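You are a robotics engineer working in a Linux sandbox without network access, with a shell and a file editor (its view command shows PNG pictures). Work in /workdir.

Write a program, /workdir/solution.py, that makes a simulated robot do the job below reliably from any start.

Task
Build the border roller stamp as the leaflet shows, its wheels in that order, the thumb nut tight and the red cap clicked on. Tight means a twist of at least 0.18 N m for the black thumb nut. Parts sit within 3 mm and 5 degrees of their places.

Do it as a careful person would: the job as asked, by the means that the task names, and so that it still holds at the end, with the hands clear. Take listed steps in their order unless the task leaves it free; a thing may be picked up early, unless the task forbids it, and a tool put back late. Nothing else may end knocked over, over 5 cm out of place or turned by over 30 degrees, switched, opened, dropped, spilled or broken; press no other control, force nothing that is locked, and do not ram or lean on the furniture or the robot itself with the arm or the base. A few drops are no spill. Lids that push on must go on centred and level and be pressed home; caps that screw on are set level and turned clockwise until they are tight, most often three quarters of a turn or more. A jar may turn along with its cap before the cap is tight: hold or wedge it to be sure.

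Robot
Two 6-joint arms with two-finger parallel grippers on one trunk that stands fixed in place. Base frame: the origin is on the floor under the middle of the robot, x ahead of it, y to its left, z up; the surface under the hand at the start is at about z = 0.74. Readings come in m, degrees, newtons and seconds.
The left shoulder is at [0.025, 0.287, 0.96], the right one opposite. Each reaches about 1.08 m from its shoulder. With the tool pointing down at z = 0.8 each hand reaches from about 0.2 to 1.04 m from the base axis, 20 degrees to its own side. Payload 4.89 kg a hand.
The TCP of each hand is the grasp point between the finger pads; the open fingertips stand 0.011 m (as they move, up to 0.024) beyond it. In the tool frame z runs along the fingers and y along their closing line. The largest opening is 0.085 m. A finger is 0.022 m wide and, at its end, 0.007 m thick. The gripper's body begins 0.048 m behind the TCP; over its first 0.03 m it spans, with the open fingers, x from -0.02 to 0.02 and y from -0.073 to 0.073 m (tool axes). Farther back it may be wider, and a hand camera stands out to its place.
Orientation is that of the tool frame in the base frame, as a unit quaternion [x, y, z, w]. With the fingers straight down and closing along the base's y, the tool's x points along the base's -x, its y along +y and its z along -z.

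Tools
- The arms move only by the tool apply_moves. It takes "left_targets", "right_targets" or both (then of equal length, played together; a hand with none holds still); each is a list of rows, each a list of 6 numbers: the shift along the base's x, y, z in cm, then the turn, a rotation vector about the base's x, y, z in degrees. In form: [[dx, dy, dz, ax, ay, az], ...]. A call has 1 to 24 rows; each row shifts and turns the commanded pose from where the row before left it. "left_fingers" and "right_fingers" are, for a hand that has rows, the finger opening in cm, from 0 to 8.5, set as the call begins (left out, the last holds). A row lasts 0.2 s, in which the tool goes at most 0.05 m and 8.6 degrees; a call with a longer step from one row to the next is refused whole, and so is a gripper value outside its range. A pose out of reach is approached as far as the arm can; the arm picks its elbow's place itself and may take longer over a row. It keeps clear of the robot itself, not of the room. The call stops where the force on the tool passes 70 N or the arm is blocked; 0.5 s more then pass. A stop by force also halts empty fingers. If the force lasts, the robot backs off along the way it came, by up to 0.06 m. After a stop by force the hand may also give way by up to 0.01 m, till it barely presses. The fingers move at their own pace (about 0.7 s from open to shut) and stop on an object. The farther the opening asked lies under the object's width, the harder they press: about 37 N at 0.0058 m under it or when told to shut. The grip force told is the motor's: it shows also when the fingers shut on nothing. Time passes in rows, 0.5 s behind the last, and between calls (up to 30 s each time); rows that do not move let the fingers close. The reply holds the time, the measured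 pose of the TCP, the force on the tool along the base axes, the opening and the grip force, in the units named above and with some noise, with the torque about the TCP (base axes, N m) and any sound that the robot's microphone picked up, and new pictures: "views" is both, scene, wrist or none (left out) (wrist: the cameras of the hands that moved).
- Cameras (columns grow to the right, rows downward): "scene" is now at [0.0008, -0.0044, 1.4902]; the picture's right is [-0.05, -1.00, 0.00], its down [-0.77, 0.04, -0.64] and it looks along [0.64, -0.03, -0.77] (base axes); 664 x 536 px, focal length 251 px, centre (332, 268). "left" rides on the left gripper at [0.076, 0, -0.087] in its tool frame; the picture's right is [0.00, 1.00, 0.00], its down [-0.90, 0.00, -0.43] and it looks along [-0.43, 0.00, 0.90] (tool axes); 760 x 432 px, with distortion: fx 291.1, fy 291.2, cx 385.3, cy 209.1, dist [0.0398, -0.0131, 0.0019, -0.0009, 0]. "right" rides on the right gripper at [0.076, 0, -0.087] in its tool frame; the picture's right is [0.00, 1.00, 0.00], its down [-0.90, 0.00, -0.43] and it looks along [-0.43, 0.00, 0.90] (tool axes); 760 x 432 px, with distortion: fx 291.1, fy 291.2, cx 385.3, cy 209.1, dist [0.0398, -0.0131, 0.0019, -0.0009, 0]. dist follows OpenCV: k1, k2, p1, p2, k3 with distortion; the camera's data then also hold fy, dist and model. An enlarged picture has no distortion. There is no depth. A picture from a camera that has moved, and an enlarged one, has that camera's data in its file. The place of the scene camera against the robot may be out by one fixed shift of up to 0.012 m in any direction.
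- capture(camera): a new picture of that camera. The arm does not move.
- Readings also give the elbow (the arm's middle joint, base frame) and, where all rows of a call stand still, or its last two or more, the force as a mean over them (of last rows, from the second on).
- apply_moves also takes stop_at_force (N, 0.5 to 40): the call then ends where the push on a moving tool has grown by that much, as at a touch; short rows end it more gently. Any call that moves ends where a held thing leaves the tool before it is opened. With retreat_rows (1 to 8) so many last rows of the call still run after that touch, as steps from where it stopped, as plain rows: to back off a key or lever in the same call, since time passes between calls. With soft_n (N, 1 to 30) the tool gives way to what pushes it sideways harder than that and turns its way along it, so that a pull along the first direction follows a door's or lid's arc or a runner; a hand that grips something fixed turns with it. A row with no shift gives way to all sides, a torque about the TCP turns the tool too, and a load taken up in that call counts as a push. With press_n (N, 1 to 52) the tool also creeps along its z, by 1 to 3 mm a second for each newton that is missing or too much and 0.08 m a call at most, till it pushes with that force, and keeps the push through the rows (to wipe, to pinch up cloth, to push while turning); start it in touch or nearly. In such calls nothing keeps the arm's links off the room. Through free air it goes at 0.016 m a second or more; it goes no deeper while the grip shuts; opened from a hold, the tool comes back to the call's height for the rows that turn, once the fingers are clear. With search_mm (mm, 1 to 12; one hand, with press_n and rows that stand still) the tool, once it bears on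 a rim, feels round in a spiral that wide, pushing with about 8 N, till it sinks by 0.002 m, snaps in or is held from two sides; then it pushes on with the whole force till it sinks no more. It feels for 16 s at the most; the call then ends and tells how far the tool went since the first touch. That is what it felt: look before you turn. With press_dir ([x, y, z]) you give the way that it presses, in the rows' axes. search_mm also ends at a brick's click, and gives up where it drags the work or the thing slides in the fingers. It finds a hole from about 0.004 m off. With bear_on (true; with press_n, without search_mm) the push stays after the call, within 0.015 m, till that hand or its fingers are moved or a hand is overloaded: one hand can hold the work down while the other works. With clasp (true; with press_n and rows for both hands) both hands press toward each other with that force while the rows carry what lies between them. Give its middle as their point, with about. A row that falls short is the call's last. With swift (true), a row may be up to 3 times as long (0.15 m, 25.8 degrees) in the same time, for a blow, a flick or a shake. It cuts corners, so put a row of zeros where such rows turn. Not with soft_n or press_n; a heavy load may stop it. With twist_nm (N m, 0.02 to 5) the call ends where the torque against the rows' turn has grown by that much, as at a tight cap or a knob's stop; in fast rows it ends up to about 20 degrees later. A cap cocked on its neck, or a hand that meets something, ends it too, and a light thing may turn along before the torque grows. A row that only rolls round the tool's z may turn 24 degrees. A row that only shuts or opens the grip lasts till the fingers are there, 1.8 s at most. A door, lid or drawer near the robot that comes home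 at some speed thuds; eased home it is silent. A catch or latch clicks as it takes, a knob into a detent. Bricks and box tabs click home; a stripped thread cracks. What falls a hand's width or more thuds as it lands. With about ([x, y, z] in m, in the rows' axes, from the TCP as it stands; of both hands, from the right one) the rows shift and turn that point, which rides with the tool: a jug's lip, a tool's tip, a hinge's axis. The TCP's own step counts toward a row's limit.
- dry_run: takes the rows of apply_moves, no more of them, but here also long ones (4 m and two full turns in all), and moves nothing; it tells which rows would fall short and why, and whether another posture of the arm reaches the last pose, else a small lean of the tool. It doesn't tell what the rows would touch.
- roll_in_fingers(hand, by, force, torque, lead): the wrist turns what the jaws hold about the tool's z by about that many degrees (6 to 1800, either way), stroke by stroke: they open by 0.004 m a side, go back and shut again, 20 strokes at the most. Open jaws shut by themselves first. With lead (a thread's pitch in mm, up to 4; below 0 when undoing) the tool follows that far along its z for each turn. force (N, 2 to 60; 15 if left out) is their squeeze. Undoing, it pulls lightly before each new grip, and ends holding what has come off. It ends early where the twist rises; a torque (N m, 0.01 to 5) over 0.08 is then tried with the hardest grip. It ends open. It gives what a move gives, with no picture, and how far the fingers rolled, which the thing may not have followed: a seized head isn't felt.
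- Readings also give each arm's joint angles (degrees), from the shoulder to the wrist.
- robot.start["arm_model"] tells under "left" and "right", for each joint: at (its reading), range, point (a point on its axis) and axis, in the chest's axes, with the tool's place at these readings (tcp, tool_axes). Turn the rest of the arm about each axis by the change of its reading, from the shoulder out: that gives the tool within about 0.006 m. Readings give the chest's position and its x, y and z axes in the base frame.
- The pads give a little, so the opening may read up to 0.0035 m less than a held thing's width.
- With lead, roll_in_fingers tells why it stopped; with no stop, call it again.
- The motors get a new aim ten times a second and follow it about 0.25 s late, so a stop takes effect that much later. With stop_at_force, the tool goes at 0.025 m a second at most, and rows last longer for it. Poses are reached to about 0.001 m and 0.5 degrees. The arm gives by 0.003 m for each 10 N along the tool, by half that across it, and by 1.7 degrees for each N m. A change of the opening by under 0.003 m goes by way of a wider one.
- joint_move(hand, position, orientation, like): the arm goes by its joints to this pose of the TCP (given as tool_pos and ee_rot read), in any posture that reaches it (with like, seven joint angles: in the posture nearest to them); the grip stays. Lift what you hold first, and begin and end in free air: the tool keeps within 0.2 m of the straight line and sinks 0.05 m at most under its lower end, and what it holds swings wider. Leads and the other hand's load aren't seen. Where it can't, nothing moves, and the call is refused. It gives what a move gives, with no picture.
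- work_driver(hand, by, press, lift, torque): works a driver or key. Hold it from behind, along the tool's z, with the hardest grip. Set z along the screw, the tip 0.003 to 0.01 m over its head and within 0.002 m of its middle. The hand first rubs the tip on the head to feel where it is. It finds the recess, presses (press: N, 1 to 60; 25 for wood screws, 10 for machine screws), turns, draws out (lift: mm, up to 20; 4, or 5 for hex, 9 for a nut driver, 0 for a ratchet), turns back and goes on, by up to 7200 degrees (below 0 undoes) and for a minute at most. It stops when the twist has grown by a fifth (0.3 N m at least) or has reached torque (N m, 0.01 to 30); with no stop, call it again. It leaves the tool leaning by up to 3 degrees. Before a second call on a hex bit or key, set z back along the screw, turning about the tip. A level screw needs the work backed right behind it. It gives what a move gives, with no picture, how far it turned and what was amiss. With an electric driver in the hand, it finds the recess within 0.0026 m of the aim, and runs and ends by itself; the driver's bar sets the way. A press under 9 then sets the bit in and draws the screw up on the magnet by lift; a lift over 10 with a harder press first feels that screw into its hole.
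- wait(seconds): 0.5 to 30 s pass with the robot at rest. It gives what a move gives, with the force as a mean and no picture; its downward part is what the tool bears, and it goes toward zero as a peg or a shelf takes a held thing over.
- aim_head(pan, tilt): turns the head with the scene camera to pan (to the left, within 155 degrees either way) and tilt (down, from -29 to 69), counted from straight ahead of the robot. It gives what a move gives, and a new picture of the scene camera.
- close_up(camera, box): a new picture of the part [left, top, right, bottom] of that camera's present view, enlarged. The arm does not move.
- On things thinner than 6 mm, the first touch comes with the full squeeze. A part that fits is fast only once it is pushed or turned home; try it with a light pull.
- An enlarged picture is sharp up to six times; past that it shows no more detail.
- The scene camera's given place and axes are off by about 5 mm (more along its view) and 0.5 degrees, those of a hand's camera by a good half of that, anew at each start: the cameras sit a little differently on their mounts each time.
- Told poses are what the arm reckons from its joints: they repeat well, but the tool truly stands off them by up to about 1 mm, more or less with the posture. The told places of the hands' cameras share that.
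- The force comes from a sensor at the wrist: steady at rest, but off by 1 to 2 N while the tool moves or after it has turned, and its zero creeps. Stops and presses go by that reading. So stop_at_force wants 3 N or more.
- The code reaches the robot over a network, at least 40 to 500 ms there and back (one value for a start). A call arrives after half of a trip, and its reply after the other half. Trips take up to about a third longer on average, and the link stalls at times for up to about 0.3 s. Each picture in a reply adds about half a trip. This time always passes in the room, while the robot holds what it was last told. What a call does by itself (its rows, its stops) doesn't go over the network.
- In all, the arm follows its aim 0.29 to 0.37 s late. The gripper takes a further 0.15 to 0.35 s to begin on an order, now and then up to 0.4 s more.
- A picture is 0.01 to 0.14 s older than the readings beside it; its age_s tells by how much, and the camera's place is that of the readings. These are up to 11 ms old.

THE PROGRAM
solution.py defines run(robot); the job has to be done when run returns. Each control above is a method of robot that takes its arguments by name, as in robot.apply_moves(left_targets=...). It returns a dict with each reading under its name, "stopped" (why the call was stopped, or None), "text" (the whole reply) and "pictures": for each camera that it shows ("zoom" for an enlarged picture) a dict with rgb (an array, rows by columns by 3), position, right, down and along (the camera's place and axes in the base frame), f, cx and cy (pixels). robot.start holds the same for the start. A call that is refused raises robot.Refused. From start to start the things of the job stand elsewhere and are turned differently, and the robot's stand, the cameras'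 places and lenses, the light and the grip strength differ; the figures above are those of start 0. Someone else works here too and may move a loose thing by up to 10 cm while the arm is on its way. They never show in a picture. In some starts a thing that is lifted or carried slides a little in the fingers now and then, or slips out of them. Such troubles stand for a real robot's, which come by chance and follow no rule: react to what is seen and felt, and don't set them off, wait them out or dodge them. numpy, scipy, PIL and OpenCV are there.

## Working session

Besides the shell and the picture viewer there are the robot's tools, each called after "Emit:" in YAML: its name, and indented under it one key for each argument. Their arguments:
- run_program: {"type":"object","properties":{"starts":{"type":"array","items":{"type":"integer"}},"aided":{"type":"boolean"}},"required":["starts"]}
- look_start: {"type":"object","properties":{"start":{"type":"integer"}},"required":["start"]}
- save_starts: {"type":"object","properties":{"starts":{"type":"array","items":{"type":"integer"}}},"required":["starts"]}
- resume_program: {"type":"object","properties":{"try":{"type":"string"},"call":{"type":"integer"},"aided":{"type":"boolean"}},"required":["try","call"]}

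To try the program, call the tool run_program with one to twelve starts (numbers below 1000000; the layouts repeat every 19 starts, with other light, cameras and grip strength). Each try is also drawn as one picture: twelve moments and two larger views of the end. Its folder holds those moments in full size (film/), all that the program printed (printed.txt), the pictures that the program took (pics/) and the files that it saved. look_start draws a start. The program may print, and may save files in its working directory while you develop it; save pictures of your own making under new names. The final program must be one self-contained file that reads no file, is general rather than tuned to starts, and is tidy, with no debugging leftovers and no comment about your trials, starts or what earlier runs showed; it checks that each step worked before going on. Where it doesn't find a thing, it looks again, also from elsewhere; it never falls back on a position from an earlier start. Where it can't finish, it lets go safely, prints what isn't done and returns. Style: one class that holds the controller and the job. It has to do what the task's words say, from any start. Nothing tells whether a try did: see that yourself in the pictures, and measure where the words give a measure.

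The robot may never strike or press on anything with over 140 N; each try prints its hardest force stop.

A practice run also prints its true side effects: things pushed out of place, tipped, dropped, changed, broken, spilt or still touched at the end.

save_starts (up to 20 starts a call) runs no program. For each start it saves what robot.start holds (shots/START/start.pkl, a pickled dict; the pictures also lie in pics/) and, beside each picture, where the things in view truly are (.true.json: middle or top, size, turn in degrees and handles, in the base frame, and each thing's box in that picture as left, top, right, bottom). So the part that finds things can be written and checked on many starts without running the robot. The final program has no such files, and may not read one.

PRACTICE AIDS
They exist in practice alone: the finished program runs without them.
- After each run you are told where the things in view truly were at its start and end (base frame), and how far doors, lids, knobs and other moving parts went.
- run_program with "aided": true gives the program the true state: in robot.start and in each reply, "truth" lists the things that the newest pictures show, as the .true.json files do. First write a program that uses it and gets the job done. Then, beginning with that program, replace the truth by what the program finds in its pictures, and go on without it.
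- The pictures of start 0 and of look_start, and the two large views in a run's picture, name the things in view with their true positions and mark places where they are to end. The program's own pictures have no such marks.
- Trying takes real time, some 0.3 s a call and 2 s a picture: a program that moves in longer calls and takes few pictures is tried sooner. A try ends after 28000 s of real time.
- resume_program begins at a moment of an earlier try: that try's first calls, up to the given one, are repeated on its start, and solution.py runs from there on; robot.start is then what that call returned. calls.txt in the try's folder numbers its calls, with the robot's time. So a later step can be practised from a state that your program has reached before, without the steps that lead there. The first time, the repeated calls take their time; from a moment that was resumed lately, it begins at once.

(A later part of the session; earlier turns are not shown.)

Emit:
run_program:
  starts: [0,1,2,3,4,5,6,7]
  aided: true

```text
start 0: the program ran to its end; ended at 173 s after 131 calls; force stops 0; side effects: none; picture: runs/007_start0/film.png
truly, at the start (base frame, m): roller stamp frame middle [0.505, -0.258, 0.8], turned -38.0 degrees; green stamp wheel middle [0.622, 0.195, 0.754], turned -32.0 degrees; white spacer ring middle [0.758, -0.083, 0.753], turned -173.0 degrees; pink stamp wheel middle [0.784, 0.26, 0.754], turned 173.0 degrees; white spacer ring middle [0.742, -0.044, 0.753], turned 22.0 degrees; yellow stamp wheel middle [0.667, -0.099, 0.754], turned -160.0 degrees; white spacer ring middle [0.681, -0.206, 0.753], turned -4.0 degrees; purple stamp wheel middle [0.864, 0.249, 0.751], turned -106.0 degrees; white spacer ring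 middle [0.748, -0.157, 0.753], turned -162.0 degrees; orange stamp wheel middle [0.563, -0.114, 0.754], turned -58.0 degrees; black ink roller middle [0.585, 0.106, 0.79], turned 169.0 degrees; steel bridge plate middle [0.774, -0.282, 0.759], turned -89.0 degrees; black thumb nut middle [0.671, -0.014, 0.756], turned 101.0 degrees; red axle cap middle [0.604, -0.021, 0.754], turned -150.0 degrees; roller project board middle [0.699, -0.069, 0.748], turned -89.0 degrees
truly, at the end (base frame, m): roller stamp frame middle [0.505, -0.258, 0.8], turned -38.0 degrees; green stamp wheel middle [0.622, 0.195, 0.754], turned -32.0 degrees; white spacer ring middle [0.758, -0.083, 0.753], turned -173.0 degrees; pink stamp wheel middle [0.784, 0.26, 0.754], turned 173.0 degrees; white spacer ring middle [0.742, -0.044, 0.753], turned 22.0 degrees; yellow stamp wheel middle [0.667, -0.099, 0.754], turned -160.0 degrees; white spacer ring middle [0.681, -0.206, 0.753], turned -4.0 degrees; purple stamp wheel middle [0.864, 0.249, 0.751], turned -106.0 degrees; white spacer ring middle [0.748, -0.157, 0.753], turned -162.0 degrees; orange stamp wheel middle [0.563, -0.114, 0.754], turned -58.0 degrees; black ink roller middle [0.585, 0.106, 0.79], turned 169.0 degrees; steel bridge plate middle [0.774, -0.282, 0.759], turned -89.0 degrees; black thumb nut middle [0.671, -0.014, 0.756], turned 101.0 degrees; red axle cap middle [0.604, -0.021, 0.754], turned -150.0 degrees
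, -0.2, -0.3] gap 0.0644 0.0  t 123.3
go right [ 0.667 -0.099  0.89 ] err mm [-0.5  0.3 -0.9] rot [0.   0.   0.11] F [0.9, -0.6, -0.4] gap 0.0852 0.1  t 125.8
go right [ 0.681 -0.206  0.89 ] err mm [-0.1 -0.1 -0.3] rot [0.11 0.   0.23] F [0.3, 0.5, -0.5] gap 0.0852 0.1  t 127.3
go right [ 0.681 -0.206  0.797] err mm [-0.1  0.4 -0.7] rot [-0.11  0.    0.11] F [-0.2, 0.2, -0.2] gap 0.0356 0.0  t 130.3
go right [ 0.681 -0.206  0.89 ] err mm [-0.2 -0.1 -0.6] rot [0.   0.11 0.11] F [-0.2, -0.1, 0.0] gap 0.0852 0.0  t 132.7
go right [ 0.748 -0.157  0.89 ] err mm [-0.2 -0.5 -0.3] rot [0.   0.11 0.11] F [-0.5, -0.1, 0.0] gap 0.0852 0.0  t 134.9
go right [ 0.748 -0.157  0.797] err mm [-0.8 -0.5 -0.5] rot [-0.11 -0.11  0.11] F [0.0, -0.3, 0.2] gap 0.036 0.0  t 138.1
go right [ 0.748 -0.157  0.89 ] err mm [-0.2  0.3 -0.3] rot [-0.11  0.23  0.23] F [-0.1, 0.0, -0.3] gap 0.0852 0.0  t 140.8
go right [ 0.563 -0.114  0.89 ] err mm [-0.9  0.6 -0.6] rot [-0.11  0.11  0.11] F [1.2, 0.3, 0.0] gap 0.0852 0.2  t 142.7
go right [ 0.563 -0.114  0.799] err mm [-0.1  0.6  0.1] rot [-0.11  0.34  0.23] F [0.2, -0.1, -0.4] gap 0.0644 0.0  t 144.9
go right [ 0.563 -0.114  0.89 ] err mm [-0.2 -0.6 -1.1] rot [0.   0.11 0.11] F [-0.5, 0.7, -1.1] gap 0.0852 0.0  t 146.8
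go right [ 0.774 -0.282  0.89 ] err mm [ 0.  -0.2 -0.3] rot [0.11 0.34 0.23] F [0.5, 0.9, -0.3] gap 0.0852 0.0  t 148.9
go right [ 0.774 -0.282  0.802] err mm [0.  0.2 0. ] rot [-0.11  0.11  0.23] F [-0.8, 0.0, -0.2] gap 0.0424 0.1  t 151.9
go right [ 0.774 -0.282  0.89 ] err mm [-0.2  0.3 -0.1] rot [-0.11  0.11  0.11] F [0.2, -0.1, 0.5] gap 0.0852 0.0  t 154.3
go right [ 0.604 -0.021  0.89 ] err mm [-0.5  0.7 -0.7] rot [-0.23  0.    0.11] F [0.0, 0.2, -0.4] gap 0.0852 0.1  t 156.6
go right [ 0.604 -0.021  0.8  ] err mm [-0.8  0.4 -0.1] rot [-0.23 -0.11  0.11] F [0.1, 0.2, -0.8] gap 0.0276 0.0  t 159.5
go right [ 0.604 -0.021  0.89 ] err mm [-0.1 -0.2  0.2] rot [-0.11  0.11  0.11] F [-0.2, 0.5, -0.6] gap 0.0852 0.0  t 162.1
go right [ 0.505 -0.258  0.93 ] err mm [-0.8  0.5 -0.5] rot [0.11 0.   0.11] F [-0.1, 0.8, 0.0] gap 0.0852 0.1  t 164.3
go right [ 0.4577 -0.2211  0.9   ] err mm [-0.1194  0.4603 -0.2   ] rot [-0.34  0.    0.11] F [0.1, 0.1, 0.2] gap 0.0852 0.1  t 166.1
go right [ 0.4714 -0.1835  0.9   ] err mm [-0.1002  0.3726 -0.2   ] rot [-0.29  0.22 -0.11] F [-0.5, -1.0, -1.1] gap 0.0852 0.0  t 169.4
go right [ 0.36 -0.44  1.  ] err mm [-0.8  0.2 -0.5] rot [0.23 0.   0.  ] F [0.8, 0.5, -0.5] gap 0.0852 0.0  t 172.9

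start 1: the program ran to its end; ended at 142 s after 131 calls; force stops 0; side effects: none; picture: runs/007_start1/film.png
truly, at the start (base frame, m): roller stamp frame middle [0.755, 0.028, 0.802], turned -89.0 degrees; green stamp wheel middle [0.414, 0.078, 0.745], turned -28.0 degrees; white spacer ring middle [0.708, -0.316, 0.753], turned 58.0 degrees; pink stamp wheel middle [0.707, 0.307, 0.754], turned -8.0 degrees; white spacer ring middle [0.664, -0.024, 0.753], turned -168.0 degrees; yellow stamp wheel middle [0.61, 0.065, 0.754], turned -165.0 degrees; white spacer ring middle [0.538, -0.02, 0.744], turned -146.0 degrees; purple stamp wheel middle [0.709, 0.408, 0.745], turned -60.0 degrees; white spacer ring middle [0.454, -0.219, 0.744], turned -147.0 degrees; orange stamp wheel middle [0.755, -0.128, 0.754], turned 46.0 degrees; black ink roller middle [0.775, 0.261, 0.79], turned 32.0 degrees; steel bridge plate middle [0.78, -0.23, 0.759], turned -90.0 degrees; black thumb nut middle [0.883, -0.286, 0.753], turned -94.0 degrees; red axle cap middle [0.686, -0.363, 0.745], turned -162.0 degrees; roller project board middle [0.71, -0.015, 0.748], turned -90.0 degrees
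truly, at the end (base frame, m): roller stamp frame middle [0.755, 0.028, 0.802], turned -89.0 degrees; green stamp wheel middle [0.414, 0.078, 0.745], turned -28.0 degrees; white spacer ring middle [0.708, -0.316, 0.753], turned 58.0 degrees; pink stamp wheel middle [0.707, 0.307, 0.754], turned -8.0 degrees; white spacer ring middle [0.664, -0.024, 0.753], turned -168.0 degrees; yellow stamp wheel middle [0.61, 0.065, 0.754], turned -165.0 degrees; white spacer ring middle [0.538, -0.02, 0.744], turned -146.0 degrees; purple stamp wheel middle [0.709, 0.408, 0.745], turned -60.0 degrees; white spacer ring middle [0.454, -0.219, 0.744], turned -147.0 degrees; orange stamp wheel middle [0.755, -0.128, 0.754], turned 46.0 degrees; black ink roller middle [0.775, 0.261, 0.79], turned 32.0 degrees; steel bridge plate middle [0.78, -0.23, 0.759], turned -90.0 degrees; black thumb nut middle [0.883, -0.286, 0.753], turned -94.0 degrees; red axle cap middle [0.686, -0.363, 0.745], turned -162.0 degrees
 rot [-0.11  0.11  0.23] F [-0.6, 0.7, 0.5] gap 0.0364 0.1  t 99.4
go right [ 0.538 -0.02   0.89 ] err mm [-0.7  0.3 -0.8] rot [ 0.   -0.11  0.23] F [-0.9, -0.3, 0.2] gap 0.0851 0.1  t 101.5
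go right [ 0.454 -0.219  0.89 ] err mm [-0.9  0.7 -0.5] rot [ 0.34 -0.23  0.23] F [-0.6, 0.3, 0.0] gap 0.0851 0.1  t 103.2
go right [ 0.454 -0.219  0.788] err mm [-1.   0.9 -1.1] rot [ 0.   -0.23  0.23] F [0.3, -0.5, 0.5] gap 0.036 0.0  t 105.4
go right [ 0.454 -0.219  0.89 ] err mm [-0.7  0.8 -0.8] rot [0.   0.23 0.23] F [-0.3, 0.4, 0.1] gap 0.0851 0.1  t 107.5
go right [ 0.755 -0.128  0.89 ] err mm [-0.9 -0.6 -0.4] rot [0.   0.23 0.23] F [-0.8, 0.1, 0.6] gap 0.0851 0.0  t 110.5
go right [ 0.755 -0.128  0.799] err mm [-1.   0.6 -0.9] rot [0.   0.23 0.23] F [0.3, -0.3, 0.0] gap 0.0644 0.0  t 113.4
go right [ 0.755 -0.128  0.89 ] err mm [-0.4  0.7 -0.6] rot [0.   0.23 0.23] F [0.1, 0.5, 0.6] gap 0.0851 0.0  t 115.3
go right [ 0.78 -0.23  0.89] err mm [-0.6  0.2 -0.5] rot [0.11 0.23 0.23] F [-0.2, 0.4, 0.2] gap 0.0851 0.0  t 116.7
go right [ 0.78  -0.23   0.802] err mm [-0.9  0.5 -0.7] rot [0.   0.   0.23] F [0.0, -0.1, 0.5] gap 0.0419 0.1  t 118.7
go right [ 0.78 -0.23  0.89] err mm [-1.2  0.6 -1.1] rot [ 0.   -0.23  0.23] F [-0.1, -0.2, 0.3] gap 0.0851 0.0  t 120.6
go right [ 0.883 -0.286  0.89 ] err mm [-0.4  0.2 -0.3] rot [ 0.11 -0.11  0.23] F [0.3, 0.7, 0.7] gap 0.0851 0.1  t 121.9
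go right [ 0.883 -0.286  0.807] err mm [-1.1  0.3 -1.1] rot [0.   0.11 0.23] F [0.1, 0.1, 0.5] gap 0.04 0.0  t 124.0
go right [ 0.883 -0.286  0.89 ] err mm [-0.7  0.5 -1. ] rot [ 0.   -0.23  0.23] F [-0.6, -0.4, 0.4] gap 0.0851 0.0  t 125.9
go right [ 0.686 -0.363  0.89 ] err mm [-1.1  0.3 -0.4] rot [ 0.   -0.34  0.23] F [0.0, 0.2, 0.5] gap 0.0851 0.1  t 127.8
go right [ 0.686 -0.363  0.791] err mm [-0.6  0.5 -1.1] rot [0.   0.11 0.23] F [0.3, 0.1, 1.0] gap 0.0275 0.0  t 129.4
go right [ 0.686 -0.363  0.89 ] err mm [-1.1  0.7 -1.1] rot [ 0.   -0.11  0.23] F [-0.2, -0.4, 0.2] gap 0.0851 0.0  t 131.5
go right [0.755 0.028 0.93 ] err mm [-0.7  0.6 -1.3] rot [-0.11 -0.11  0.23] F [0.3, 0.2, 0.0] gap 0.0851 0.1  t 134.3
go right [0.754 0.088 0.9  ] err mm [-0.9529 -0.2909 -1.3   ] rot [-0.11 -0.11  0.23] F [-0.3, 0.4, 0.9] gap 0.0851 0.3  t 135.6
go right [0.7676 0.1256 0.9   ] err mm [-0.3337 -0.0786 -1.2   ] rot [ 0.07 -0.09  0.05] F [0.2, 3.5, -2.2] gap 0.0851 0.1  t 138.3
go right [ 0.36 -0.44  1.  ] err mm [-1.5  1.  -1.1] rot [-0.11  0.    0.11] F [0.3, 0.1, 0.7] gap 0.0851 0.0  t 142.4

start 2: the program ran to its end; ended at 148 s after 119 calls; force stops 0; side effects: none; picture: runs/007_start2/film.png
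truly, at the start (base frame, m): roller stamp frame middle [0.635, 0.137, 0.802], turned -175.0 degrees; green stamp wheel middle [0.53, 0.003, 0.745], turned -155.0 degrees; white spacer ring middle [0.522, -0.12, 0.744], turned -66.0 degrees; pink stamp wheel middle [0.626, -0.142, 0.754], turned -65.0 degrees; white spacer ring middle [0.733, -0.116, 0.753], turned 34.0 degrees; yellow stamp wheel middle [0.779, 0.331, 0.745], turned -20.0 degrees; white spacer ring middle [0.657, -0.071, 0.753], turned 6.0 degrees; purple stamp wheel middle [0.716, 0.058, 0.754], turned -101.0 degrees; white spacer ring middle [0.902, -0.078, 0.753], turned -156.0 degrees; orange stamp wheel middle [0.738, 0.232, 0.754], turned -180.0 degrees; black ink roller middle [0.775, -0.045, 0.79], turned -157.0 degrees; steel bridge plate middle [0.83, -0.28, 0.759], turned -90.0 degrees; black thumb nut middle [0.773, -0.27, 0.756], turned -142.0 degrees; red axle cap middle [0.753, -0.006, 0.754], turned -173.0 degrees; roller project board middle [0.76, -0.065, 0.748], turned -90.0 degrees
truly, at the end (base frame, m): roller stamp frame middle [0.635, 0.137, 0.802], turned -175.0 degrees; green stamp wheel middle [0.53, 0.003, 0.745], turned -155.0 degrees; white spacer ring middle [0.522, -0.12, 0.744], turned -66.0 degrees; pink stamp wheel middle [0.626, -0.142, 0.754], turned -65.0 degrees; white spacer ring middle [0.733, -0.116, 0.753], turned 34.0 degrees; yellow stamp wheel middle [0.779, 0.331, 0.745], turned -20.0 degrees; white spacer ring middle [0.657, -0.071, 0.753], turned 6.0 degrees; purple stamp wheel middle [0.716, 0.058, 0.754], turned -101.0 degrees; white spacer ring middle [0.902, -0.078, 0.753], turned -156.0 degrees; orange stamp wheel middle [0.738, 0.232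, 0.754], turned -180.0 degrees; black ink roller middle [0.775, -0.045, 0.79], turned -157.0 degrees; steel bridge plate middle [0.83, -0.28, 0.759], turned -90.0 degrees; black thumb nut middle [0.773, -0.27, 0.756], turned -142.0 degrees; red axle cap middle [0.753, -0.006, 0.754], turned -173.0 degrees
0.8, 0.1, -0.3] gap 0.0851 0.0  t 98.6
go right [ 0.626 -0.142  0.799] err mm [ 0.7  0.5 -1.1] rot [-0.23 -0.11  0.11] F [0.3, -0.3, 0.2] gap 0.0644 0.0  t 100.6
go right [ 0.626 -0.142  0.89 ] err mm [ 0.9  0.3 -0.5] rot [-0.23 -0.23  0.11] F [-0.3, 0.1, -0.3] gap 0.0851 0.1  t 102.8
go right [ 0.733 -0.116  0.89 ] err mm [ 1.2  0.3 -0.7] rot [-0.23  0.    0.11] F [-1.4, -0.7, -0.5] gap 0.0851 0.1  t 104.3
go right [ 0.657 -0.071  0.89 ] err mm [ 1.5 -0.1 -0.8] rot [-0.23 -0.34  0.11] F [1.1, -0.1, -0.5] gap 0.0851 0.0  t 106.2
go right [ 0.657 -0.071  0.797] err mm [ 1.1  0.5 -0.8] rot [ 0.11 -0.11  0.11] F [0.6, -0.4, -0.1] gap 0.0359 0.0  t 108.9
go right [ 0.657 -0.071  0.89 ] err mm [ 1.3  0.5 -0.6] rot [ 0.23 -0.34  0.11] F [-0.2, 0.1, -0.7] gap 0.0847 0.1  t 111.1
go right [ 0.902 -0.078  0.89 ] err mm [ 0.3 -0.2 -0.5] rot [ 0.11 -0.11  0.11] F [0.3, -0.5, -0.3] gap 0.0847 0.0  t 114.2
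go right [ 0.775 -0.045  0.93 ] err mm [ 0.8  0.3 -0.9] rot [ 0.11 -0.34  0.11] F [-0.3, 0.6, -0.6] gap 0.0847 0.0  t 116.5
go right [ 0.775 -0.045  0.871] err mm [ 1.5  0.4 -0.1] rot [ 0.11 -0.11  0.11] F [0.5, 0.5, 0.7] gap 0.0424 0.2  t 119.1
go right [ 0.775 -0.045  0.93 ] err mm [ 1.3  0.5 -0.1] rot [ 0.11 -0.11  0.11] F [0.5, -0.5, -1.1] gap 0.0851 0.0  t 120.7
go right [ 0.83 -0.28  0.89] err mm [ 0.8  0.8 -0.1] rot [ 0.34 -0.11  0.11] F [-0.1, 0.8, 0.3] gap 0.0851 0.0  t 122.6
go right [ 0.83  -0.28   0.802] err mm [ 1.3  0.6 -0.2] rot [0.11 0.11 0.11] F [0.8, 0.1, 0.8] gap 0.042 0.0  t 125.2
go right [ 0.83 -0.28  0.89] err mm [ 1.2  0.7 -0.3] rot [ 0.11 -0.23  0.11] F [-0.3, 0.1, -0.1] gap 0.0847 0.0  t 127.4
go right [ 0.773 -0.27   0.89 ] err mm [ 1.   0.4 -0.4] rot [ 0.11 -0.34  0.11] F [0.5, 0.5, 0.0] gap 0.0847 0.0  t 128.7
go right [ 0.773 -0.27   0.803] err mm [0.9 0.2 0.2] rot [0.11 0.   0.11] F [0.0, 0.0, 0.3] gap 0.0405 0.1  t 131.3
go right [ 0.773 -0.27   0.89 ] err mm [ 0.7  0.6 -0.8] rot [ 0.11 -0.23  0.11] F [0.1, -0.7, 1.0] gap 0.0851 0.0  t 133.7
go right [0.635 0.137 0.93 ] err mm [ 1.9 -0.6 -1. ] rot [ 0.11 -0.23  0.11] F [0.9, 0.1, -0.4] gap 0.0851 0.1  t 137.2
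go right [0.6948 0.1422 0.9   ] err mm [ 0.9283  0.1707 -0.3   ] rot [ 0.   -0.11  0.11] F [0.4, 0.4, 0.1] gap 0.0851 0.0  t 139.6
go right [0.7085 0.1798 0.9   ] err mm [ 1.2475  0.583  -1.    ] rot [-0.09 -0.07  0.05] F [0.6, -0.3, 1.4] gap 0.0851 0.0  t 142.7
go right [ 0.36 -0.44  1.  ] err mm [ 2.7 -0.1 -0.3] rot [-0.11  0.23 -0.23] F [-0.2, 0.4, 0.1] gap 0.0851 0.1  t 147.8

start 3: the program ran to its end; ended at 141 s after 131 calls; force stops 0; side effects: none; picture: runs/007_start3/film.png
truly, at the start (base frame, m): roller stamp frame middle [0.624, 0.073, 0.802], turned -81.0 degrees; green stamp wheel middle [0.447, 0.244, 0.753], turned -15.0 degrees; white spacer ring middle [0.57, -0.086, 0.753], turned -136.0 degrees; pink stamp wheel middle [0.52, -0.007, 0.754], turned -61.0 degrees; white spacer ring middle [0.446, -0.051, 0.75], turned -97.0 degrees; yellow stamp wheel middle [0.583, 0.463, 0.745], turned 160.0 degrees; white spacer ring middle [0.468, 0.114, 0.753], turned 172.0 degrees; purple stamp wheel middle [0.548, 0.338, 0.754], turned -130.0 degrees; white spacer ring middle [0.456, -0.092, 0.753], turned -110.0 degrees; orange stamp wheel middle [0.52, 0.221, 0.754], turned 8.0 degrees; black ink roller middle [0.745, 0.163, 0.79], turned 125.0 degrees; steel bridge plate middle [0.68, -0.13, 0.759], turned -90.0 degrees; black thumb nut middle [0.615, -0.199, 0.756], turned 161.0 degrees; red axle cap middle [0.522, -0.229, 0.754], turned 61.0 degrees; roller project board middle [0.61, 0.085, 0.748], turned -90.0 degrees; roller stamp leaflet middle [0.884, 0.034, 0.873], turned -91.0 degrees
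truly, at the end (base frame, m): roller stamp frame middle [0.624, 0.073, 0.802], turned -81.0 degrees; green stamp wheel middle [0.447, 0.244, 0.753], turned -15.0 degrees; white spacer ring middle [0.57, -0.086, 0.753], turned -136.0 degrees; pink stamp wheel middle [0.52, -0.007, 0.754], turned -61.0 degrees; white spacer ring middle [0.446, -0.051, 0.75], turned -97.0 degrees; yellow stamp wheel middle [0.583, 0.463, 0.745], turned 160.0 degrees; white spacer ring middle [0.468, 0.114, 0.753], turned 172.0 degrees; purple stamp wheel middle [0.548, 0.338, 0.754], turned -130.0 degrees; white spacer ring middle [0.456, -0.092, 0.753], turned -110.0 degrees; orange stamp wheel middle [0.52, 0.221, 0.754], turned 8.0 degrees; black ink roller middle [0.745, 0.163, 0.79], turned 125.0 degrees; steel bridge plate middle [0.68, -0.13, 0.759], turned -90.0 degrees; black thumb nut middle [0.615, -0.199, 0.756], turned 161.0 degrees; red axle cap middle [0.522, -0.229, 0.754], turned 61.0 degrees
.23  0.11] F [-0.5, 0.2, 0.0] gap 0.0356 0.0  t 102.0
go right [ 0.57  -0.086  0.89 ] err mm [ 0.4  0.5 -0.7] rot [0.   0.11 0.11] F [0.0, 0.2, 0.0] gap 0.0853 0.0  t 103.8
go right [ 0.446 -0.051  0.89 ] err mm [ 0.2  0.6 -0.9] rot [-0.11 -0.11  0.11] F [-0.3, 0.0, -0.5] gap 0.0853 0.0  t 105.1
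go right [ 0.446 -0.051  0.802] err mm [ 0.7  0.9 -0.2] rot [-0.23  0.11  0.11] F [0.0, -0.2, 0.3] gap 0.0356 0.0  t 107.2
go right [ 0.446 -0.051  0.89 ] err mm [ 0.2  1.  -0.2] rot [0.   0.23 0.11] F [0.0, -0.3, 0.0] gap 0.0853 0.1  t 109.1
go right [ 0.456 -0.092  0.89 ] err mm [ 0.3  0.4 -1.2] rot [0.23 0.23 0.11] F [-0.2, 0.2, 0.0] gap 0.0853 0.0  t 110.0
go right [ 0.456 -0.092  0.797] err mm [ 0.   0.8 -1. ] rot [-0.11  0.11  0.11] F [-0.4, -0.4, 0.0] gap 0.0356 0.0  t 112.0
go right [ 0.456 -0.092  0.89 ] err mm [ 0.3  0.6 -0.9] rot [0.   0.   0.11] F [-0.1, 0.2, -0.1] gap 0.0853 0.0  t 113.9
go right [ 0.68 -0.13  0.89] err mm [ 0.2  0.7 -0.5] rot [0.   0.23 0.11] F [-0.9, 0.0, -0.1] gap 0.0853 0.0  t 115.6
go right [ 0.68  -0.13   0.802] err mm [-0.2  0.4 -0.3] rot [ 0.   -0.23  0.11] F [-0.1, -0.2, 0.1] gap 0.0424 0.1  t 117.7
go right [ 0.68 -0.13  0.89] err mm [ 0.4  0.8 -0.7] rot [0.   0.11 0.11] F [-0.2, -0.1, 0.0] gap 0.0853 0.1  t 119.6
go right [ 0.615 -0.199  0.89 ] err mm [ 0.4  0.9 -1.2] rot [ 0.23 -0.11  0.11] F [0.2, 0.0, -0.3] gap 0.0853 0.3  t 120.7
go right [ 0.615 -0.199  0.803] err mm [ 0.7  1.1 -0.7] rot [ 0.   -0.23  0.11] F [-0.2, 0.0, 0.2] gap 0.0403 0.0  t 122.7
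go right [ 0.615 -0.199  0.89 ] err mm [ 0.2  1.1 -0.9] rot [0.   0.   0.11] F [0.1, 0.1, -0.2] gap 0.0848 0.1  t 124.6
go right [ 0.522 -0.229  0.89 ] err mm [ 0.3  1.1 -1.2] rot [ 0.11 -0.23  0.11] F [-0.2, -0.2, -0.4] gap 0.0848 0.1  t 125.7
go right [ 0.522 -0.229  0.8  ] err mm [-0.1  1.1 -0.5] rot [ 0.   -0.11  0.11] F [0.3, -0.1, 0.5] gap 0.0281 0.1  t 127.8
go right [ 0.522 -0.229  0.89 ] err mm [-0.3  1.2 -1.1] rot [0.   0.11 0.11] F [0.0, 0.1, 0.0] gap 0.0853 0.1  t 129.7
go right [0.624 0.073 0.93 ] err mm [ 0.9  0.1 -0.7] rot [0.   0.11 0.11] F [0.0, 0.1, 0.2] gap 0.0853 0.0  t 132.6
go right [0.6146 0.1323 0.9   ] err mm [ 0.4861 -0.1613 -0.5   ] rot [-0.11  0.11  0.11] F [0.0, -0.4, 0.5] gap 0.0853 0.1  t 134.1
go right [0.6283 0.1698 0.9   ] err mm [ 0.4053 -0.349  -0.8   ] rot [-0.07  0.09  0.05] F [-3.4, -3.6, 0.6] gap 0.0853 0.1  t 136.8
go right [ 0.36 -0.44  1.  ] err mm [-0.2  0.  -1.6] rot [ 0.11 -0.11  0.  ] F [-0.3, -0.2, 0.0] gap 0.0853 0.0  t 140.7

start 4: the program ran to its end; ended at 123 s after 125 calls; force stops 0; side effects: none; picture: runs/007_start4/film.png
truly, at the start (base frame, m): roller stamp frame middle [0.64, -0.086, 0.802], turned -90.0 degrees; green stamp wheel middle [0.709, -0.049, 0.754], turned -69.0 degrees; white spacer ring middle [0.529, -0.106, 0.753], turned 156.0 degrees; pink stamp wheel middle [0.531, 0.139, 0.754], turned -66.0 degrees; white spacer ring middle [0.744, -0.112, 0.753], turned 93.0 degrees; yellow stamp wheel middle [0.679, 0.12, 0.754], turned -165.0 degrees; white spacer ring middle [0.636, 0.047, 0.753], turned -20.0 degrees; purple stamp wheel middle [0.536, -0.013, 0.754], turned -54.0 degrees; white spacer ring middle [0.771, -0.207, 0.753], turned 20.0 degrees; orange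 stamp wheel middle [0.608, 0.335, 0.745], turned 162.0 degrees; black ink roller middle [0.815, 0.317, 0.781], turned 102.0 degrees; steel bridge plate middle [0.73, -0.28, 0.759], turned -90.0 degrees; black thumb nut middle [0.785, -0.325, 0.756], turned -86.0 degrees; red axle cap middle [0.365, -0.261, 0.745], turned 43.0 degrees; roller project board middle [0.66, -0.065, 0.748], turned -90.0 degrees
truly, at the end (base frame, m): roller stamp frame middle [0.64, -0.086, 0.802], turned -90.0 degrees; green stamp wheel middle [0.709, -0.049, 0.754], turned -69.0 degrees; white spacer ring middle [0.529, -0.106, 0.753], turned 156.0 degrees; pink stamp wheel middle [0.531, 0.139, 0.754], turned -66.0 degrees; white spacer ring middle [0.744, -0.112, 0.753], turned 93.0 degrees; yellow stamp wheel middle [0.679, 0.12, 0.754], turned -165.0 degrees; white spacer ring middle [0.636, 0.047, 0.753], turned -20.0 degrees; purple stamp wheel middle [0.536, -0.013, 0.754], turned -54.0 degrees; white spacer ring middle [0.771, -0.207, 0.753], turned 20.0 degrees; orange stamp wheel middle [0.608, 0.335, 0.745], turned 162.0 degrees; black ink roller middle [0.815, 0.317, 0.781], turned 102.0 degrees; steel bridge plate middle [0.73, -0.28, 0.759], turned -90.0 degrees; black thumb nut middle [0.785, -0.325, 0.756], turned -86.0 degrees; red axle cap middle [0.365, -0.261, 0.745], turned 43.0 degrees
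ot [-0.11  0.23 -0.11] F [-0.3, 0.1, -0.5] gap 0.0852 0.0  t 83.8
go right [ 0.529 -0.106  0.89 ] err mm [ 0.5 -0.2 -1.2] rot [ 0.   -0.11  0.  ] F [-0.1, 0.2, 0.2] gap 0.0852 0.1  t 85.5
go right [ 0.529 -0.106  0.797] err mm [ 0.2  0.1 -1.3] rot [-0.23  0.    0.  ] F [0.3, 0.2, -0.5] gap 0.036 0.1  t 87.5
go right [ 0.529 -0.106  0.89 ] err mm [ 0.1  0.2 -0.9] rot [-0.11  0.11  0.  ] F [0.2, -0.1, -0.6] gap 0.0852 0.0  t 89.4
go right [ 0.744 -0.112  0.89 ] err mm [ 0.4  0.3 -1.3] rot [-0.11  0.23  0.  ] F [0.3, -0.3, -0.4] gap 0.0852 0.0  t 91.1
go right [ 0.771 -0.207  0.89 ] err mm [ 0.4 -0.1 -0.8] rot [0.   0.11 0.  ] F [0.2, 0.3, -0.1] gap 0.0852 0.0  t 92.6
go right [ 0.771 -0.207  0.797] err mm [ 0.7 -0.2 -0.9] rot [-0.11  0.23  0.  ] F [-0.1, 0.3, 0.1] gap 0.0364 0.0  t 94.6
go right [ 0.771 -0.207  0.89 ] err mm [ 0.9  0.  -0.7] rot [-0.11  0.23  0.  ] F [0.5, 0.6, -0.6] gap 0.0852 0.1  t 96.5
go right [ 0.73 -0.28  0.89] err mm [ 0.3 -0.1 -1. ] rot [0.11 0.11 0.  ] F [0.0, 0.2, 0.0] gap 0.0852 0.2  t 97.7
go right [ 0.73  -0.28   0.802] err mm [ 0.5  0.  -1.2] rot [ 0.   -0.11  0.  ] F [0.2, 0.0, -0.1] gap 0.042 0.0  t 99.6
go right [ 0.73 -0.28  0.89] err mm [ 0.3  0.1 -0.5] rot [ 0.   -0.11 -0.11] F [-0.2, 0.1, -0.6] gap 0.0852 0.1  t 101.5
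go right [ 0.785 -0.325  0.89 ] err mm [ 0.3 -0.2 -0.8] rot [0. 0. 0.] F [0.0, 0.2, -0.3] gap 0.0852 0.1  t 102.7
go right [ 0.785 -0.325  0.803] err mm [ 0.  -0.3 -1.2] rot [0.   0.23 0.  ] F [-0.1, -0.2, 0.0] gap 0.0399 0.0  t 104.7
go right [ 0.785 -0.325  0.89 ] err mm [ 0.6 -0.2 -0.9] rot [ 0.    0.   -0.11] F [0.3, 0.3, -0.3] gap 0.0852 0.0  t 106.6
go right [ 0.365 -0.261  0.89 ] err mm [-0.1 -0.3 -1. ] rot [-0.11 -0.23 -0.11] F [0.3, 0.0, -0.3] gap 0.0852 0.1  t 109.1
go right [ 0.365 -0.261  0.791] err mm [-0.6 -0.2 -0.9] rot [ 0.    0.   -0.11] F [0.3, 0.8, 0.1] gap 0.0281 0.1  t 111.4
go right [ 0.365 -0.261  0.89 ] err mm [-0.2 -0.1 -0.9] rot [ 0.    0.11 -0.11] F [0.2, 0.4, -0.5] gap 0.0852 0.1  t 113.5
go right [ 0.64  -0.086  0.93 ] err mm [ 0.   0.1 -1.6] rot [-0.11  0.34  0.  ] F [0.2, 0.2, -0.4] gap 0.0852 0.1  t 115.6
go right [ 0.64  -0.026  0.9  ] err mm [ 0.4 -0.2 -1.4] rot [-0.11  0.11 -0.11] F [0.2, 0.0, 0.0] gap 0.0852 0.1  t 116.9
go right [0.6537 0.0116 0.9   ] err mm [ 0.1192  0.3123 -1.3   ] rot [-0.32  0.06 -0.2 ] F [-1.5, -1.4, -1.1] gap 0.0852 0.0  t 119.5
go right [ 0.36 -0.44  1.  ] err mm [-1.   1.8 -2.2] rot [ 0.   -0.34  0.23] F [0.6, 0.3, -0.4] gap 0.0852 0.1  t 122.7

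start 5: the program ran to its end; ended at 145 s after 122 calls; force stops 0; side effects: none; picture: runs/007_start5/film.png
truly, at the start (base frame, m): roller stamp frame middle [0.678, -0.032, 0.802], turned 106.0 degrees; green stamp wheel middle [0.536, 0.029, 0.745], turned 41.0 degrees; white spacer ring middle [0.596, -0.098, 0.751], turned 109.0 degrees; pink stamp wheel middle [0.847, -0.03, 0.754], turned 6.0 degrees; white spacer ring middle [0.905, -0.184, 0.753], turned 8.0 degrees; yellow stamp wheel middle [0.902, 0.194, 0.754], turned -77.0 degrees; white spacer ring middle [0.619, -0.359, 0.753], turned 23.0 degrees; purple stamp wheel middle [0.708, 0.165, 0.754], turned 95.0 degrees; white spacer ring middle [0.699, -0.202, 0.753], turned -84.0 degrees; orange stamp wheel middle [0.503, 0.148, 0.745], turned -131.0 degrees; black ink roller middle [0.734, 0.229, 0.79], turned -19.0 degrees; steel bridge plate middle [0.83, -0.28, 0.759], turned -90.0 degrees; black thumb nut middle [0.816, -0.126, 0.756], turned -17.0 degrees; red axle cap middle [0.839, -0.079, 0.754], turned -95.0 degrees; roller project board middle [0.76, -0.065, 0.748], turned -90.0 degrees
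truly, at the end (base frame, m): roller stamp frame middle [0.678, -0.032, 0.802], turned 106.0 degrees; green stamp wheel middle [0.536, 0.029, 0.745], turned 41.0 degrees; white spacer ring middle [0.596, -0.098, 0.751], turned 109.0 degrees; pink stamp wheel middle [0.847, -0.03, 0.754], turned 6.0 degrees; white spacer ring middle [0.905, -0.184, 0.753], turned 8.0 degrees; yellow stamp wheel middle [0.902, 0.194, 0.754], turned -77.0 degrees; white spacer ring middle [0.619, -0.359, 0.753], turned 23.0 degrees; purple stamp wheel middle [0.708, 0.165, 0.754], turned 95.0 degrees; orange stamp wheel middle [0.503, 0.148, 0.745], turned -131.0 degrees; black ink roller middle [0.734, 0.229, 0.79], turned -19.0 degrees; steel bridge plate middle [0.83, -0.28, 0.759], turned -90.0 degrees; black thumb nut middle [0.816, -0.126, 0.756], turned -17.0 degrees; red axle cap middle [0.839, -0.079, 0.754], turned -95.0 degrees
] F [0.4, -0.4, 0.2] gap 0.0359 0.0  t 95.8
go right [ 0.596 -0.098  0.89 ] err mm [0.5 0.  0.2] rot [-0.11  0.11  0.34] F [-0.3, -0.6, -0.1] gap 0.0846 0.0  t 98.1
go right [ 0.847 -0.03   0.89 ] err mm [-0.3 -0.4  0.1] rot [-0.23  0.23  0.34] F [-0.3, 0.4, -0.2] gap 0.0846 0.0  t 100.1
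go right [ 0.847 -0.03   0.799] err mm [ 0.  -0.4  0.6] rot [-0.11  0.11  0.34] F [-0.2, -0.8, 0.6] gap 0.064 0.0  t 101.9
go right [ 0.847 -0.03   0.89 ] err mm [ 0.  -0.5 -0.6] rot [-0.11  0.    0.34] F [0.2, -0.2, -0.7] gap 0.0846 0.1  t 103.5
go right [ 0.905 -0.184  0.89 ] err mm [ 0.1 -0.7 -0.1] rot [0.   0.11 0.34] F [-0.4, 0.1, -0.6] gap 0.0846 0.0  t 105.1
go right [ 0.905 -0.184  0.797] err mm [-0.3 -0.6  0. ] rot [-0.23 -0.11  0.23] F [0.1, -0.1, -0.5] gap 0.0355 0.0  t 107.6
go right [ 0.905 -0.184  0.89 ] err mm [-0.4 -0.3  0.2] rot [-0.11  0.23  0.34] F [-0.2, 0.4, -0.7] gap 0.085 0.0  t 109.8
go right [ 0.619 -0.359  0.89 ] err mm [-0.3 -0.3  0.1] rot [-0.11  0.23  0.23] F [-0.3, -0.1, -0.2] gap 0.085 0.0  t 112.9
go right [ 0.619 -0.359  0.797] err mm [ 0.5 -0.6  0.1] rot [-0.11  0.    0.23] F [0.0, 0.0, 0.3] gap 0.0363 0.0  t 116.4
go right [ 0.619 -0.359  0.89 ] err mm [-0.7 -0.2  0.4] rot [-0.11 -0.23  0.23] F [-0.5, -0.6, -0.7] gap 0.085 0.0  t 118.6
go right [ 0.699 -0.202  0.89 ] err mm [-0.2 -1.1  0. ] rot [0.11 0.   0.23] F [-0.5, -0.3, -0.6] gap 0.085 0.0  t 121.1
go right [ 0.83 -0.28  0.89] err mm [-0.5 -0.3 -0.7] rot [0.   0.   0.23] F [-0.2, -0.3, 0.1] gap 0.085 0.1  t 124.3
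go right [ 0.83  -0.28   0.802] err mm [-0.5 -0.3 -0.1] rot [ 0.   -0.11  0.23] F [-0.4, -0.2, 0.7] gap 0.0425 0.2  t 126.7
go right [ 0.83 -0.28  0.89] err mm [-0.4 -0.3  0. ] rot [0.   0.11 0.23] F [0.1, -0.5, -0.2] gap 0.085 0.1  t 128.9
go right [ 0.816 -0.126  0.89 ] err mm [-0.3 -0.5 -0.2] rot [-0.11  0.11  0.23] F [-0.1, -0.8, -0.3] gap 0.085 0.1  t 130.6
go right [ 0.839 -0.079  0.89 ] err mm [-0.4 -0.6 -0.2] rot [0.   0.11 0.23] F [-0.3, -0.7, -0.5] gap 0.085 0.0  t 133.3
go right [ 0.678 -0.032  0.93 ] err mm [-0.1 -0.1 -0.7] rot [0.   0.11 0.23] F [0.0, 0.0, -0.1] gap 0.085 0.1  t 136.4
go right [ 0.6945 -0.0897  0.9   ] err mm [ 0.2618 -0.2243  0.4   ] rot [0.23 0.11 0.23] F [0.6, 0.1, 0.2] gap 0.085 0.1  t 138.0
go right [ 0.7082 -0.0521  0.9   ] err mm [ 0.481 -0.012 -0.3  ] rot [-0.23  0.12  0.05] F [-1.3, -1.9, -2.9] gap 0.085 0.0  t 140.9
go right [ 0.36 -0.44  1.  ] err mm [-0.2  0.5 -0.4] rot [-0.23  0.11  0.34] F [-0.2, 0.2, -0.1] gap 0.085 0.0  t 144.4

start 6: the program ran to its end; ended at 166 s after 128 calls; force stops 0; side effects: none; picture: runs/007_start6/film.png
truly, at the start (base frame, m): roller stamp frame middle [0.664, -0.037, 0.802], turned 46.0 degrees; green stamp wheel middle [0.747, 0.291, 0.754], turned -117.0 degrees; white spacer ring middle [0.527, -0.167, 0.744], turned 108.0 degrees; pink stamp wheel middle [0.895, 0.0, 0.754], turned 72.0 degrees; white spacer ring middle [0.769, -0.306, 0.753], turned -103.0 degrees; yellow stamp wheel middle [0.769, 0.212, 0.754], turned -76.0 degrees; white spacer ring middle [0.91, -0.243, 0.753], turned 41.0 degrees; purple stamp wheel middle [0.937, 0.269, 0.75], turned -92.0 degrees; white spacer ring middle [0.625, -0.167, 0.753], turned -120.0 degrees; orange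 stamp wheel middle [0.596, 0.142, 0.753], turned -90.0 degrees; black ink roller middle [0.822, 0.105, 0.79], turned 18.0 degrees; steel bridge plate middle [0.83, -0.23, 0.759], turned -90.0 degrees; black thumb nut middle [0.845, -0.311, 0.756], turned 112.0 degrees; red axle cap middle [0.893, -0.072, 0.754], turned -13.0 degrees; roller project board middle [0.76, -0.015, 0.748], turned -90.0 degrees
truly, at the end (base frame, m): roller stamp frame middle [0.664, -0.037, 0.802], turned 46.0 degrees; green stamp wheel middle [0.747, 0.291, 0.754], turned -117.0 degrees; white spacer ring middle [0.527, -0.167, 0.744], turned 108.0 degrees; pink stamp wheel middle [0.895, 0.0, 0.754], turned 72.0 degrees; white spacer ring middle [0.769, -0.306, 0.753], turned -103.0 degrees; yellow stamp wheel middle [0.769, 0.212, 0.754], turned -76.0 degrees; white spacer ring middle [0.91, -0.243, 0.753], turned 41.0 degrees; purple stamp wheel middle [0.937, 0.269, 0.75], turned -92.0 degrees; white spacer ring middle [0.625, -0.167, 0.753], turned -120.0 degrees; orange stamp wheel middle [0.596, 0.142, 0.753], turned -90.0 degrees; black ink roller middle [0.822, 0.105, 0.79], turned 18.0 degrees; steel bridge plate middle [0.83, -0.23, 0.759], turned -90.0 degrees; black thumb nut middle [0.845, -0.311, 0.756], turned 112.0 degrees; red axle cap middle [0.893, -0.072, 0.754], turned -13.0 degrees
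 0.   0.23] F [0.0, -0.1, -0.2] gap 0.0851 0.1  t 116.1
go right [ 0.769 -0.306  0.89 ] err mm [ 1.2 -0.1 -1. ] rot [0.11 0.23 0.23] F [-0.1, 0.2, 0.0] gap 0.0851 0.1  t 118.2
go right [ 0.769 -0.306  0.797] err mm [ 0.6 -0.1 -1.3] rot [ 0.11 -0.11  0.23] F [0.2, -0.1, 0.2] gap 0.0365 0.0  t 121.2
go right [ 0.769 -0.306  0.89 ] err mm [ 1.   0.2 -0.7] rot [ 0.11 -0.23  0.23] F [0.0, -0.1, -0.3] gap 0.0851 0.1  t 123.6
go right [ 0.91  -0.243  0.89 ] err mm [ 0.7  0.2 -0.8] rot [0.   0.   0.23] F [-0.4, -0.1, -0.5] gap 0.0851 0.0  t 125.3
go right [ 0.91  -0.243  0.797] err mm [ 0.6  0.  -1.3] rot [0.11 0.   0.23] F [-0.2, -0.2, 0.3] gap 0.036 0.1  t 128.2
go right [ 0.91  -0.243  0.89 ] err mm [ 0.9  0.2 -1.1] rot [ 0.11 -0.23  0.23] F [0.1, -0.2, -0.5] gap 0.0851 0.1  t 130.7
go right [ 0.625 -0.167  0.89 ] err mm [ 0.6  0.1 -1.3] rot [ 0.11 -0.11  0.23] F [0.5, -0.1, -0.4] gap 0.0851 0.0  t 133.2
go right [ 0.83 -0.23  0.89] err mm [ 0.7  0.6 -1.4] rot [0.11 0.23 0.23] F [0.0, 0.1, -0.6] gap 0.0851 0.0  t 136.0
go right [ 0.83  -0.23   0.802] err mm [ 0.9  0.5 -1.4] rot [ 0.   -0.11  0.11] F [0.3, -0.3, 0.1] gap 0.0424 0.1  t 138.9
go right [ 0.83 -0.23  0.89] err mm [ 1.1  0.5 -1.2] rot [0.   0.34 0.11] F [0.0, -0.4, -0.5] gap 0.0851 0.0  t 141.4
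go right [ 0.845 -0.311  0.89 ] err mm [ 0.7  0.7 -0.9] rot [0.11 0.34 0.23] F [0.2, 0.2, -0.2] gap 0.0851 0.1  t 142.7
go right [ 0.845 -0.311  0.803] err mm [ 1.1  0.5 -1.3] rot [0.   0.34 0.23] F [0.3, -0.4, 0.1] gap 0.04 0.0  t 144.9
go right [ 0.845 -0.311  0.89 ] err mm [ 0.4  0.6 -1.1] rot [0.   0.11 0.23] F [0.4, -0.3, -0.4] gap 0.0851 0.0  t 147.3
go right [ 0.893 -0.072  0.89 ] err mm [ 0.4  0.5 -1.3] rot [0.   0.11 0.23] F [-0.1, -0.1, 0.1] gap 0.0851 0.1  t 149.6
go right [ 0.893 -0.072  0.8  ] err mm [ 0.6  0.9 -0.7] rot [ 0.   -0.11  0.11] F [0.1, -0.4, 0.1] gap 0.028 0.2  t 152.4
go right [ 0.893 -0.072  0.89 ] err mm [ 0.6  0.1 -1.2] rot [0.   0.11 0.23] F [0.2, -0.2, -0.5] gap 0.0851 0.0  t 154.8
go right [ 0.664 -0.037  0.93 ] err mm [ 0.6  0.3 -0.7] rot [0.   0.   0.23] F [0.2, 0.0, 0.0] gap 0.0851 0.1  t 156.9
go right [ 0.6223 -0.0802  0.9   ] err mm [ 1.2795  0.5604 -0.8   ] rot [0.11 0.   0.23] F [0.5, 0.2, 0.4] gap 0.0851 0.1  t 158.6
go right [ 0.636  -0.0426  0.9   ] err mm [ 0.6987  0.4727 -1.3   ] rot [-0.23  0.12 -0.11] F [1.1, 0.6, -0.3] gap 0.0851 0.1  t 161.8
go right [ 0.36 -0.44  1.  ] err mm [ 0.2  1.4 -1.4] rot [ 0.11 -0.34  0.  ] F [0.3, -0.4, -0.3] gap 0.0851 0.0  t 165.5

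start 7: the program ran to its end; ended at 132 s after 128 calls; force stops 0; side effects: none; picture: runs/007_start7/film.png
truly, at the start (base frame, m): roller stamp frame middle [0.584, -0.101, 0.802], turned -61.0 degrees; green stamp wheel middle [0.488, 0.126, 0.751], turned -5.0 degrees; white spacer ring middle [0.496, -0.387, 0.75], turned 69.0 degrees; pink stamp wheel middle [0.552, 0.29, 0.751], turned 61.0 degrees; white spacer ring middle [0.72, -0.149, 0.753], turned 31.0 degrees; yellow stamp wheel middle [0.665, 0.049, 0.754], turned 165.0 degrees; white spacer ring middle [0.432, -0.17, 0.744], turned -7.0 degrees; purple stamp wheel middle [0.79, 0.184, 0.754], turned 167.0 degrees; white spacer ring middle [0.637, -0.383, 0.753], turned -177.0 degrees; orange stamp wheel middle [0.749, -0.031, 0.754], turned 84.0 degrees; black ink roller middle [0.669, 0.208, 0.79], turned -137.0 degrees; steel bridge plate middle [0.73, -0.28, 0.759], turned -90.0 degrees; black thumb nut middle [0.567, 0.049, 0.756], turned -66.0 degrees; red axle cap middle [0.741, 0.077, 0.754], turned -52.0 degrees; roller project board middle [0.66, -0.065, 0.748], turned -90.0 degrees
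truly, at the end (base frame, m): roller stamp frame middle [0.584, -0.101, 0.802], turned -61.0 degrees; green stamp wheel middle [0.488, 0.126, 0.751], turned -5.0 degrees; white spacer ring middle [0.496, -0.387, 0.75], turned 69.0 degrees; pink stamp wheel middle [0.552, 0.29, 0.751], turned 61.0 degrees; white spacer ring middle [0.72, -0.149, 0.753], turned 31.0 degrees; yellow stamp wheel middle [0.665, 0.049, 0.754], turned 165.0 degrees; white spacer ring middle [0.439, -0.231, 0.744], turned -9.0 degrees; purple stamp wheel middle [0.79, 0.184, 0.754], turned 167.0 degrees; white spacer ring middle [0.637, -0.383, 0.753], turned -177.0 degrees; orange stamp wheel middle [0.749, -0.031, 0.754], turned 84.0 degrees; black ink roller middle [0.669, 0.208, 0.79], turned -137.0 degrees; steel bridge plate middle [0.73, -0.28, 0.759], turned -90.0 degrees; black thumb nut middle [0.567, 0.049, 0.756], turned -66.0 degrees; red axle cap middle [0.741, 0.077, 0.754], turned -52.0 degrees
0.5, 0.2] gap 0.036 0.2  t 90.7
go right [ 0.496 -0.387  0.89 ] err mm [-1.1  1.3 -1. ] rot [ 0.   -0.11  0.23] F [-0.4, -0.5, -0.4] gap 0.0853 0.0  t 92.5
go right [ 0.72  -0.149  0.89 ] err mm [-0.9  0.7 -0.2] rot [ 0.   -0.23  0.23] F [-0.1, -0.5, -0.3] gap 0.0853 0.1  t 95.5
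go right [ 0.72  -0.149  0.797] err mm [-0.8  1.6 -1. ] rot [-0.11 -0.34  0.23] F [-0.1, -0.2, 0.0] gap 0.036 0.1  t 97.6
go right [ 0.72  -0.149  0.89 ] err mm [-0.6  1.2 -2.1] rot [-0.11 -0.34  0.23] F [-0.1, -0.4, 0.2] gap 0.0847 0.0  t 98.8
go right [ 0.432 -0.17   0.89 ] err mm [-1.5  1.1 -1.5] rot [ 0.   -0.46  0.11] F [0.4, -0.6, 0.1] gap 0.0847 0.0  t 100.7
go right [ 0.432 -0.17   0.788] err mm [-0.8  1.1 -0.7] rot [-0.23 -0.23  0.23] F [0.1, -0.2, 0.0] gap 0.0364 0.1  t 102.8
go right [ 0.432 -0.17   0.89 ] err mm [-0.8  0.9 -1. ] rot [0.   0.11 0.23] F [0.3, -0.4, -0.1] gap 0.0853 0.0  t 104.8
go right [ 0.637 -0.383  0.89 ] err mm [-0.3  0.9 -1.5] rot [0.   0.23 0.23] F [-0.6, -0.4, -0.3] gap 0.0853 0.0  t 107.0
go right [ 0.637 -0.383  0.797] err mm [-0.9  1.3 -0.9] rot [-0.11 -0.11  0.23] F [-0.3, -0.3, 0.2] gap 0.0364 0.0  t 108.9
go right [ 0.637 -0.383  0.89 ] err mm [-0.4  1.3 -1.1] rot [-0.11  0.11  0.23] F [-0.4, -0.2, -0.1] gap 0.0847 0.2  t 110.7
go right [ 0.749 -0.031  0.89 ] err mm [-0.8  0.4 -0.6] rot [0.   0.11 0.23] F [0.2, -0.2, 0.1] gap 0.0847 0.1  t 113.8
go right [ 0.749 -0.031  0.799] err mm [-0.6  1.8 -0.7] rot [0.   0.11 0.23] F [-0.4, -0.5, -0.1] gap 0.0639 0.1  t 116.6
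go right [ 0.749 -0.031  0.89 ] err mm [-0.5  1.7 -0.8] rot [0.   0.   0.23] F [0.0, -0.1, -0.1] gap 0.0847 0.0  t 117.8
go right [ 0.73 -0.28  0.89] err mm [-1.   1.6 -0.4] rot [0.11 0.   0.23] F [-0.3, 0.1, 0.3] gap 0.0847 0.0  t 119.7
go right [ 0.73  -0.28   0.802] err mm [-1.2  1.4 -1.2] rot [-0.11 -0.23  0.23] F [0.1, -0.3, 0.0] gap 0.0422 0.1  t 121.6
go right [ 0.73 -0.28  0.89] err mm [-0.5  1.3 -1.4] rot [-0.11  0.    0.23] F [0.3, -0.3, 0.0] gap 0.0853 0.0  t 123.4
go right [ 0.584 -0.101  0.93 ] err mm [-1.3  1.5 -1.3] rot [-0.23 -0.11  0.23] F [0.1, -0.8, 0.0] gap 0.0853 0.0  t 125.0
go right [ 0.5549 -0.0485  0.9   ] err mm [-0.7114  1.1228 -2.2   ] rot [-0.23  0.    0.23] F [0.5, -0.7, 0.1] gap 0.0853 0.1  t 126.2
go right [ 0.5686 -0.0109  0.9   ] err mm [-0.9922  1.5351 -1.2   ] rot [-0.07  0.09 -0.04] F [1.2, 0.9, -0.7] gap 0.0853 0.0  t 128.8
go right [ 0.36 -0.44  1.  ] err mm [-1.4  1.8 -2.1] rot [ 0.23 -0.34  0.  ] F [0.0, -0.4, -0.4] gap 0.0853 0.0  t 131.7
```

```bash
cd /workdir; ls -la --time-style=full-iso runs; du -sh runs; df -h . | tail -1; grep -h stopped runs/0{07,08,09,10,11,12,13,14}*/printed.txt | cut -c1-250
```

```text
total 60
drwxr-xr-x 15 agent agent 4096 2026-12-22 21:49:56.239931152 +0000 .
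drwxr-xr-x  7 agent agent 4096 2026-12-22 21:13:42.917483443 +0000 ..
drwxr-xr-x  4 agent agent 4096 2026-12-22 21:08:26.139826124 +0000 002_start0
drwxr-xr-x  4 agent agent 4096 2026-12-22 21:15:02.139842826 +0000 003_start3
drwxr-xr-x  4 agent agent 4096 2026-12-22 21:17:56.803850194 +0000 004_start4
drwxr-xr-x  4 agent agent 4096 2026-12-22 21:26:48.215872608 +0000 005_start4
drwxr-xr-x  4 agent agent 4096 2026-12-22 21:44:48.383918167 +0000 006_start4
drwxr-xr-x  4 agent agent 4096 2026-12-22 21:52:55.895938730 +0000 007_start0
drwxr-xr-x  4 agent agent 4096 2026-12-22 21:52:58.755938850 +0000 007_start1
drwxr-xr-x  4 agent agent 4096 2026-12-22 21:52:33.195937772 +0000 007_start2
drwxr-xr-x  4 agent agent 4096 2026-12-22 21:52:59.259938872 +0000 007_start3
drwxr-xr-x  4 agent agent 4096 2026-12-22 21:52:19.811937208 +0000 007_start4
drwxr-xr-x  4 agent agent 4096 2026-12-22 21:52:57.743938808 +0000 007_start5
drwxr-xr-x  4 agent agent 4096 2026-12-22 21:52:48.695938426 +0000 007_start6
drwxr-xr-x  4 agent agent 4096 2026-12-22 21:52:54.227938659 +0000 007_start7
865M	runs
/dev/vda        252G  2.2G   79G   3% /
go left [0.589  0.3917 0.8908] err mm [  4.5785 -28.2157   0.1256] rot [ 1.63 -1.06 -0.29] F [-3.1, -1.0, 1.9] gap 0.0853 0.1 stopped in row 5 (left hand): the arm was blocked (forearm on somethin t 13.7grep: runs/008*/printed.txt: No such file or directory
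grep: runs/009*/printed.txt: No such file or directory
grep: runs/010*/printed.txt: No such file or directory
grep: runs/011*/printed.txt: No such file or directory
grep: runs/012*/printed.txt: No such file or directory
grep: runs/013*/printed.txt: No such file or directory
grep: runs/014*/printed.txt: No such file or directory
```

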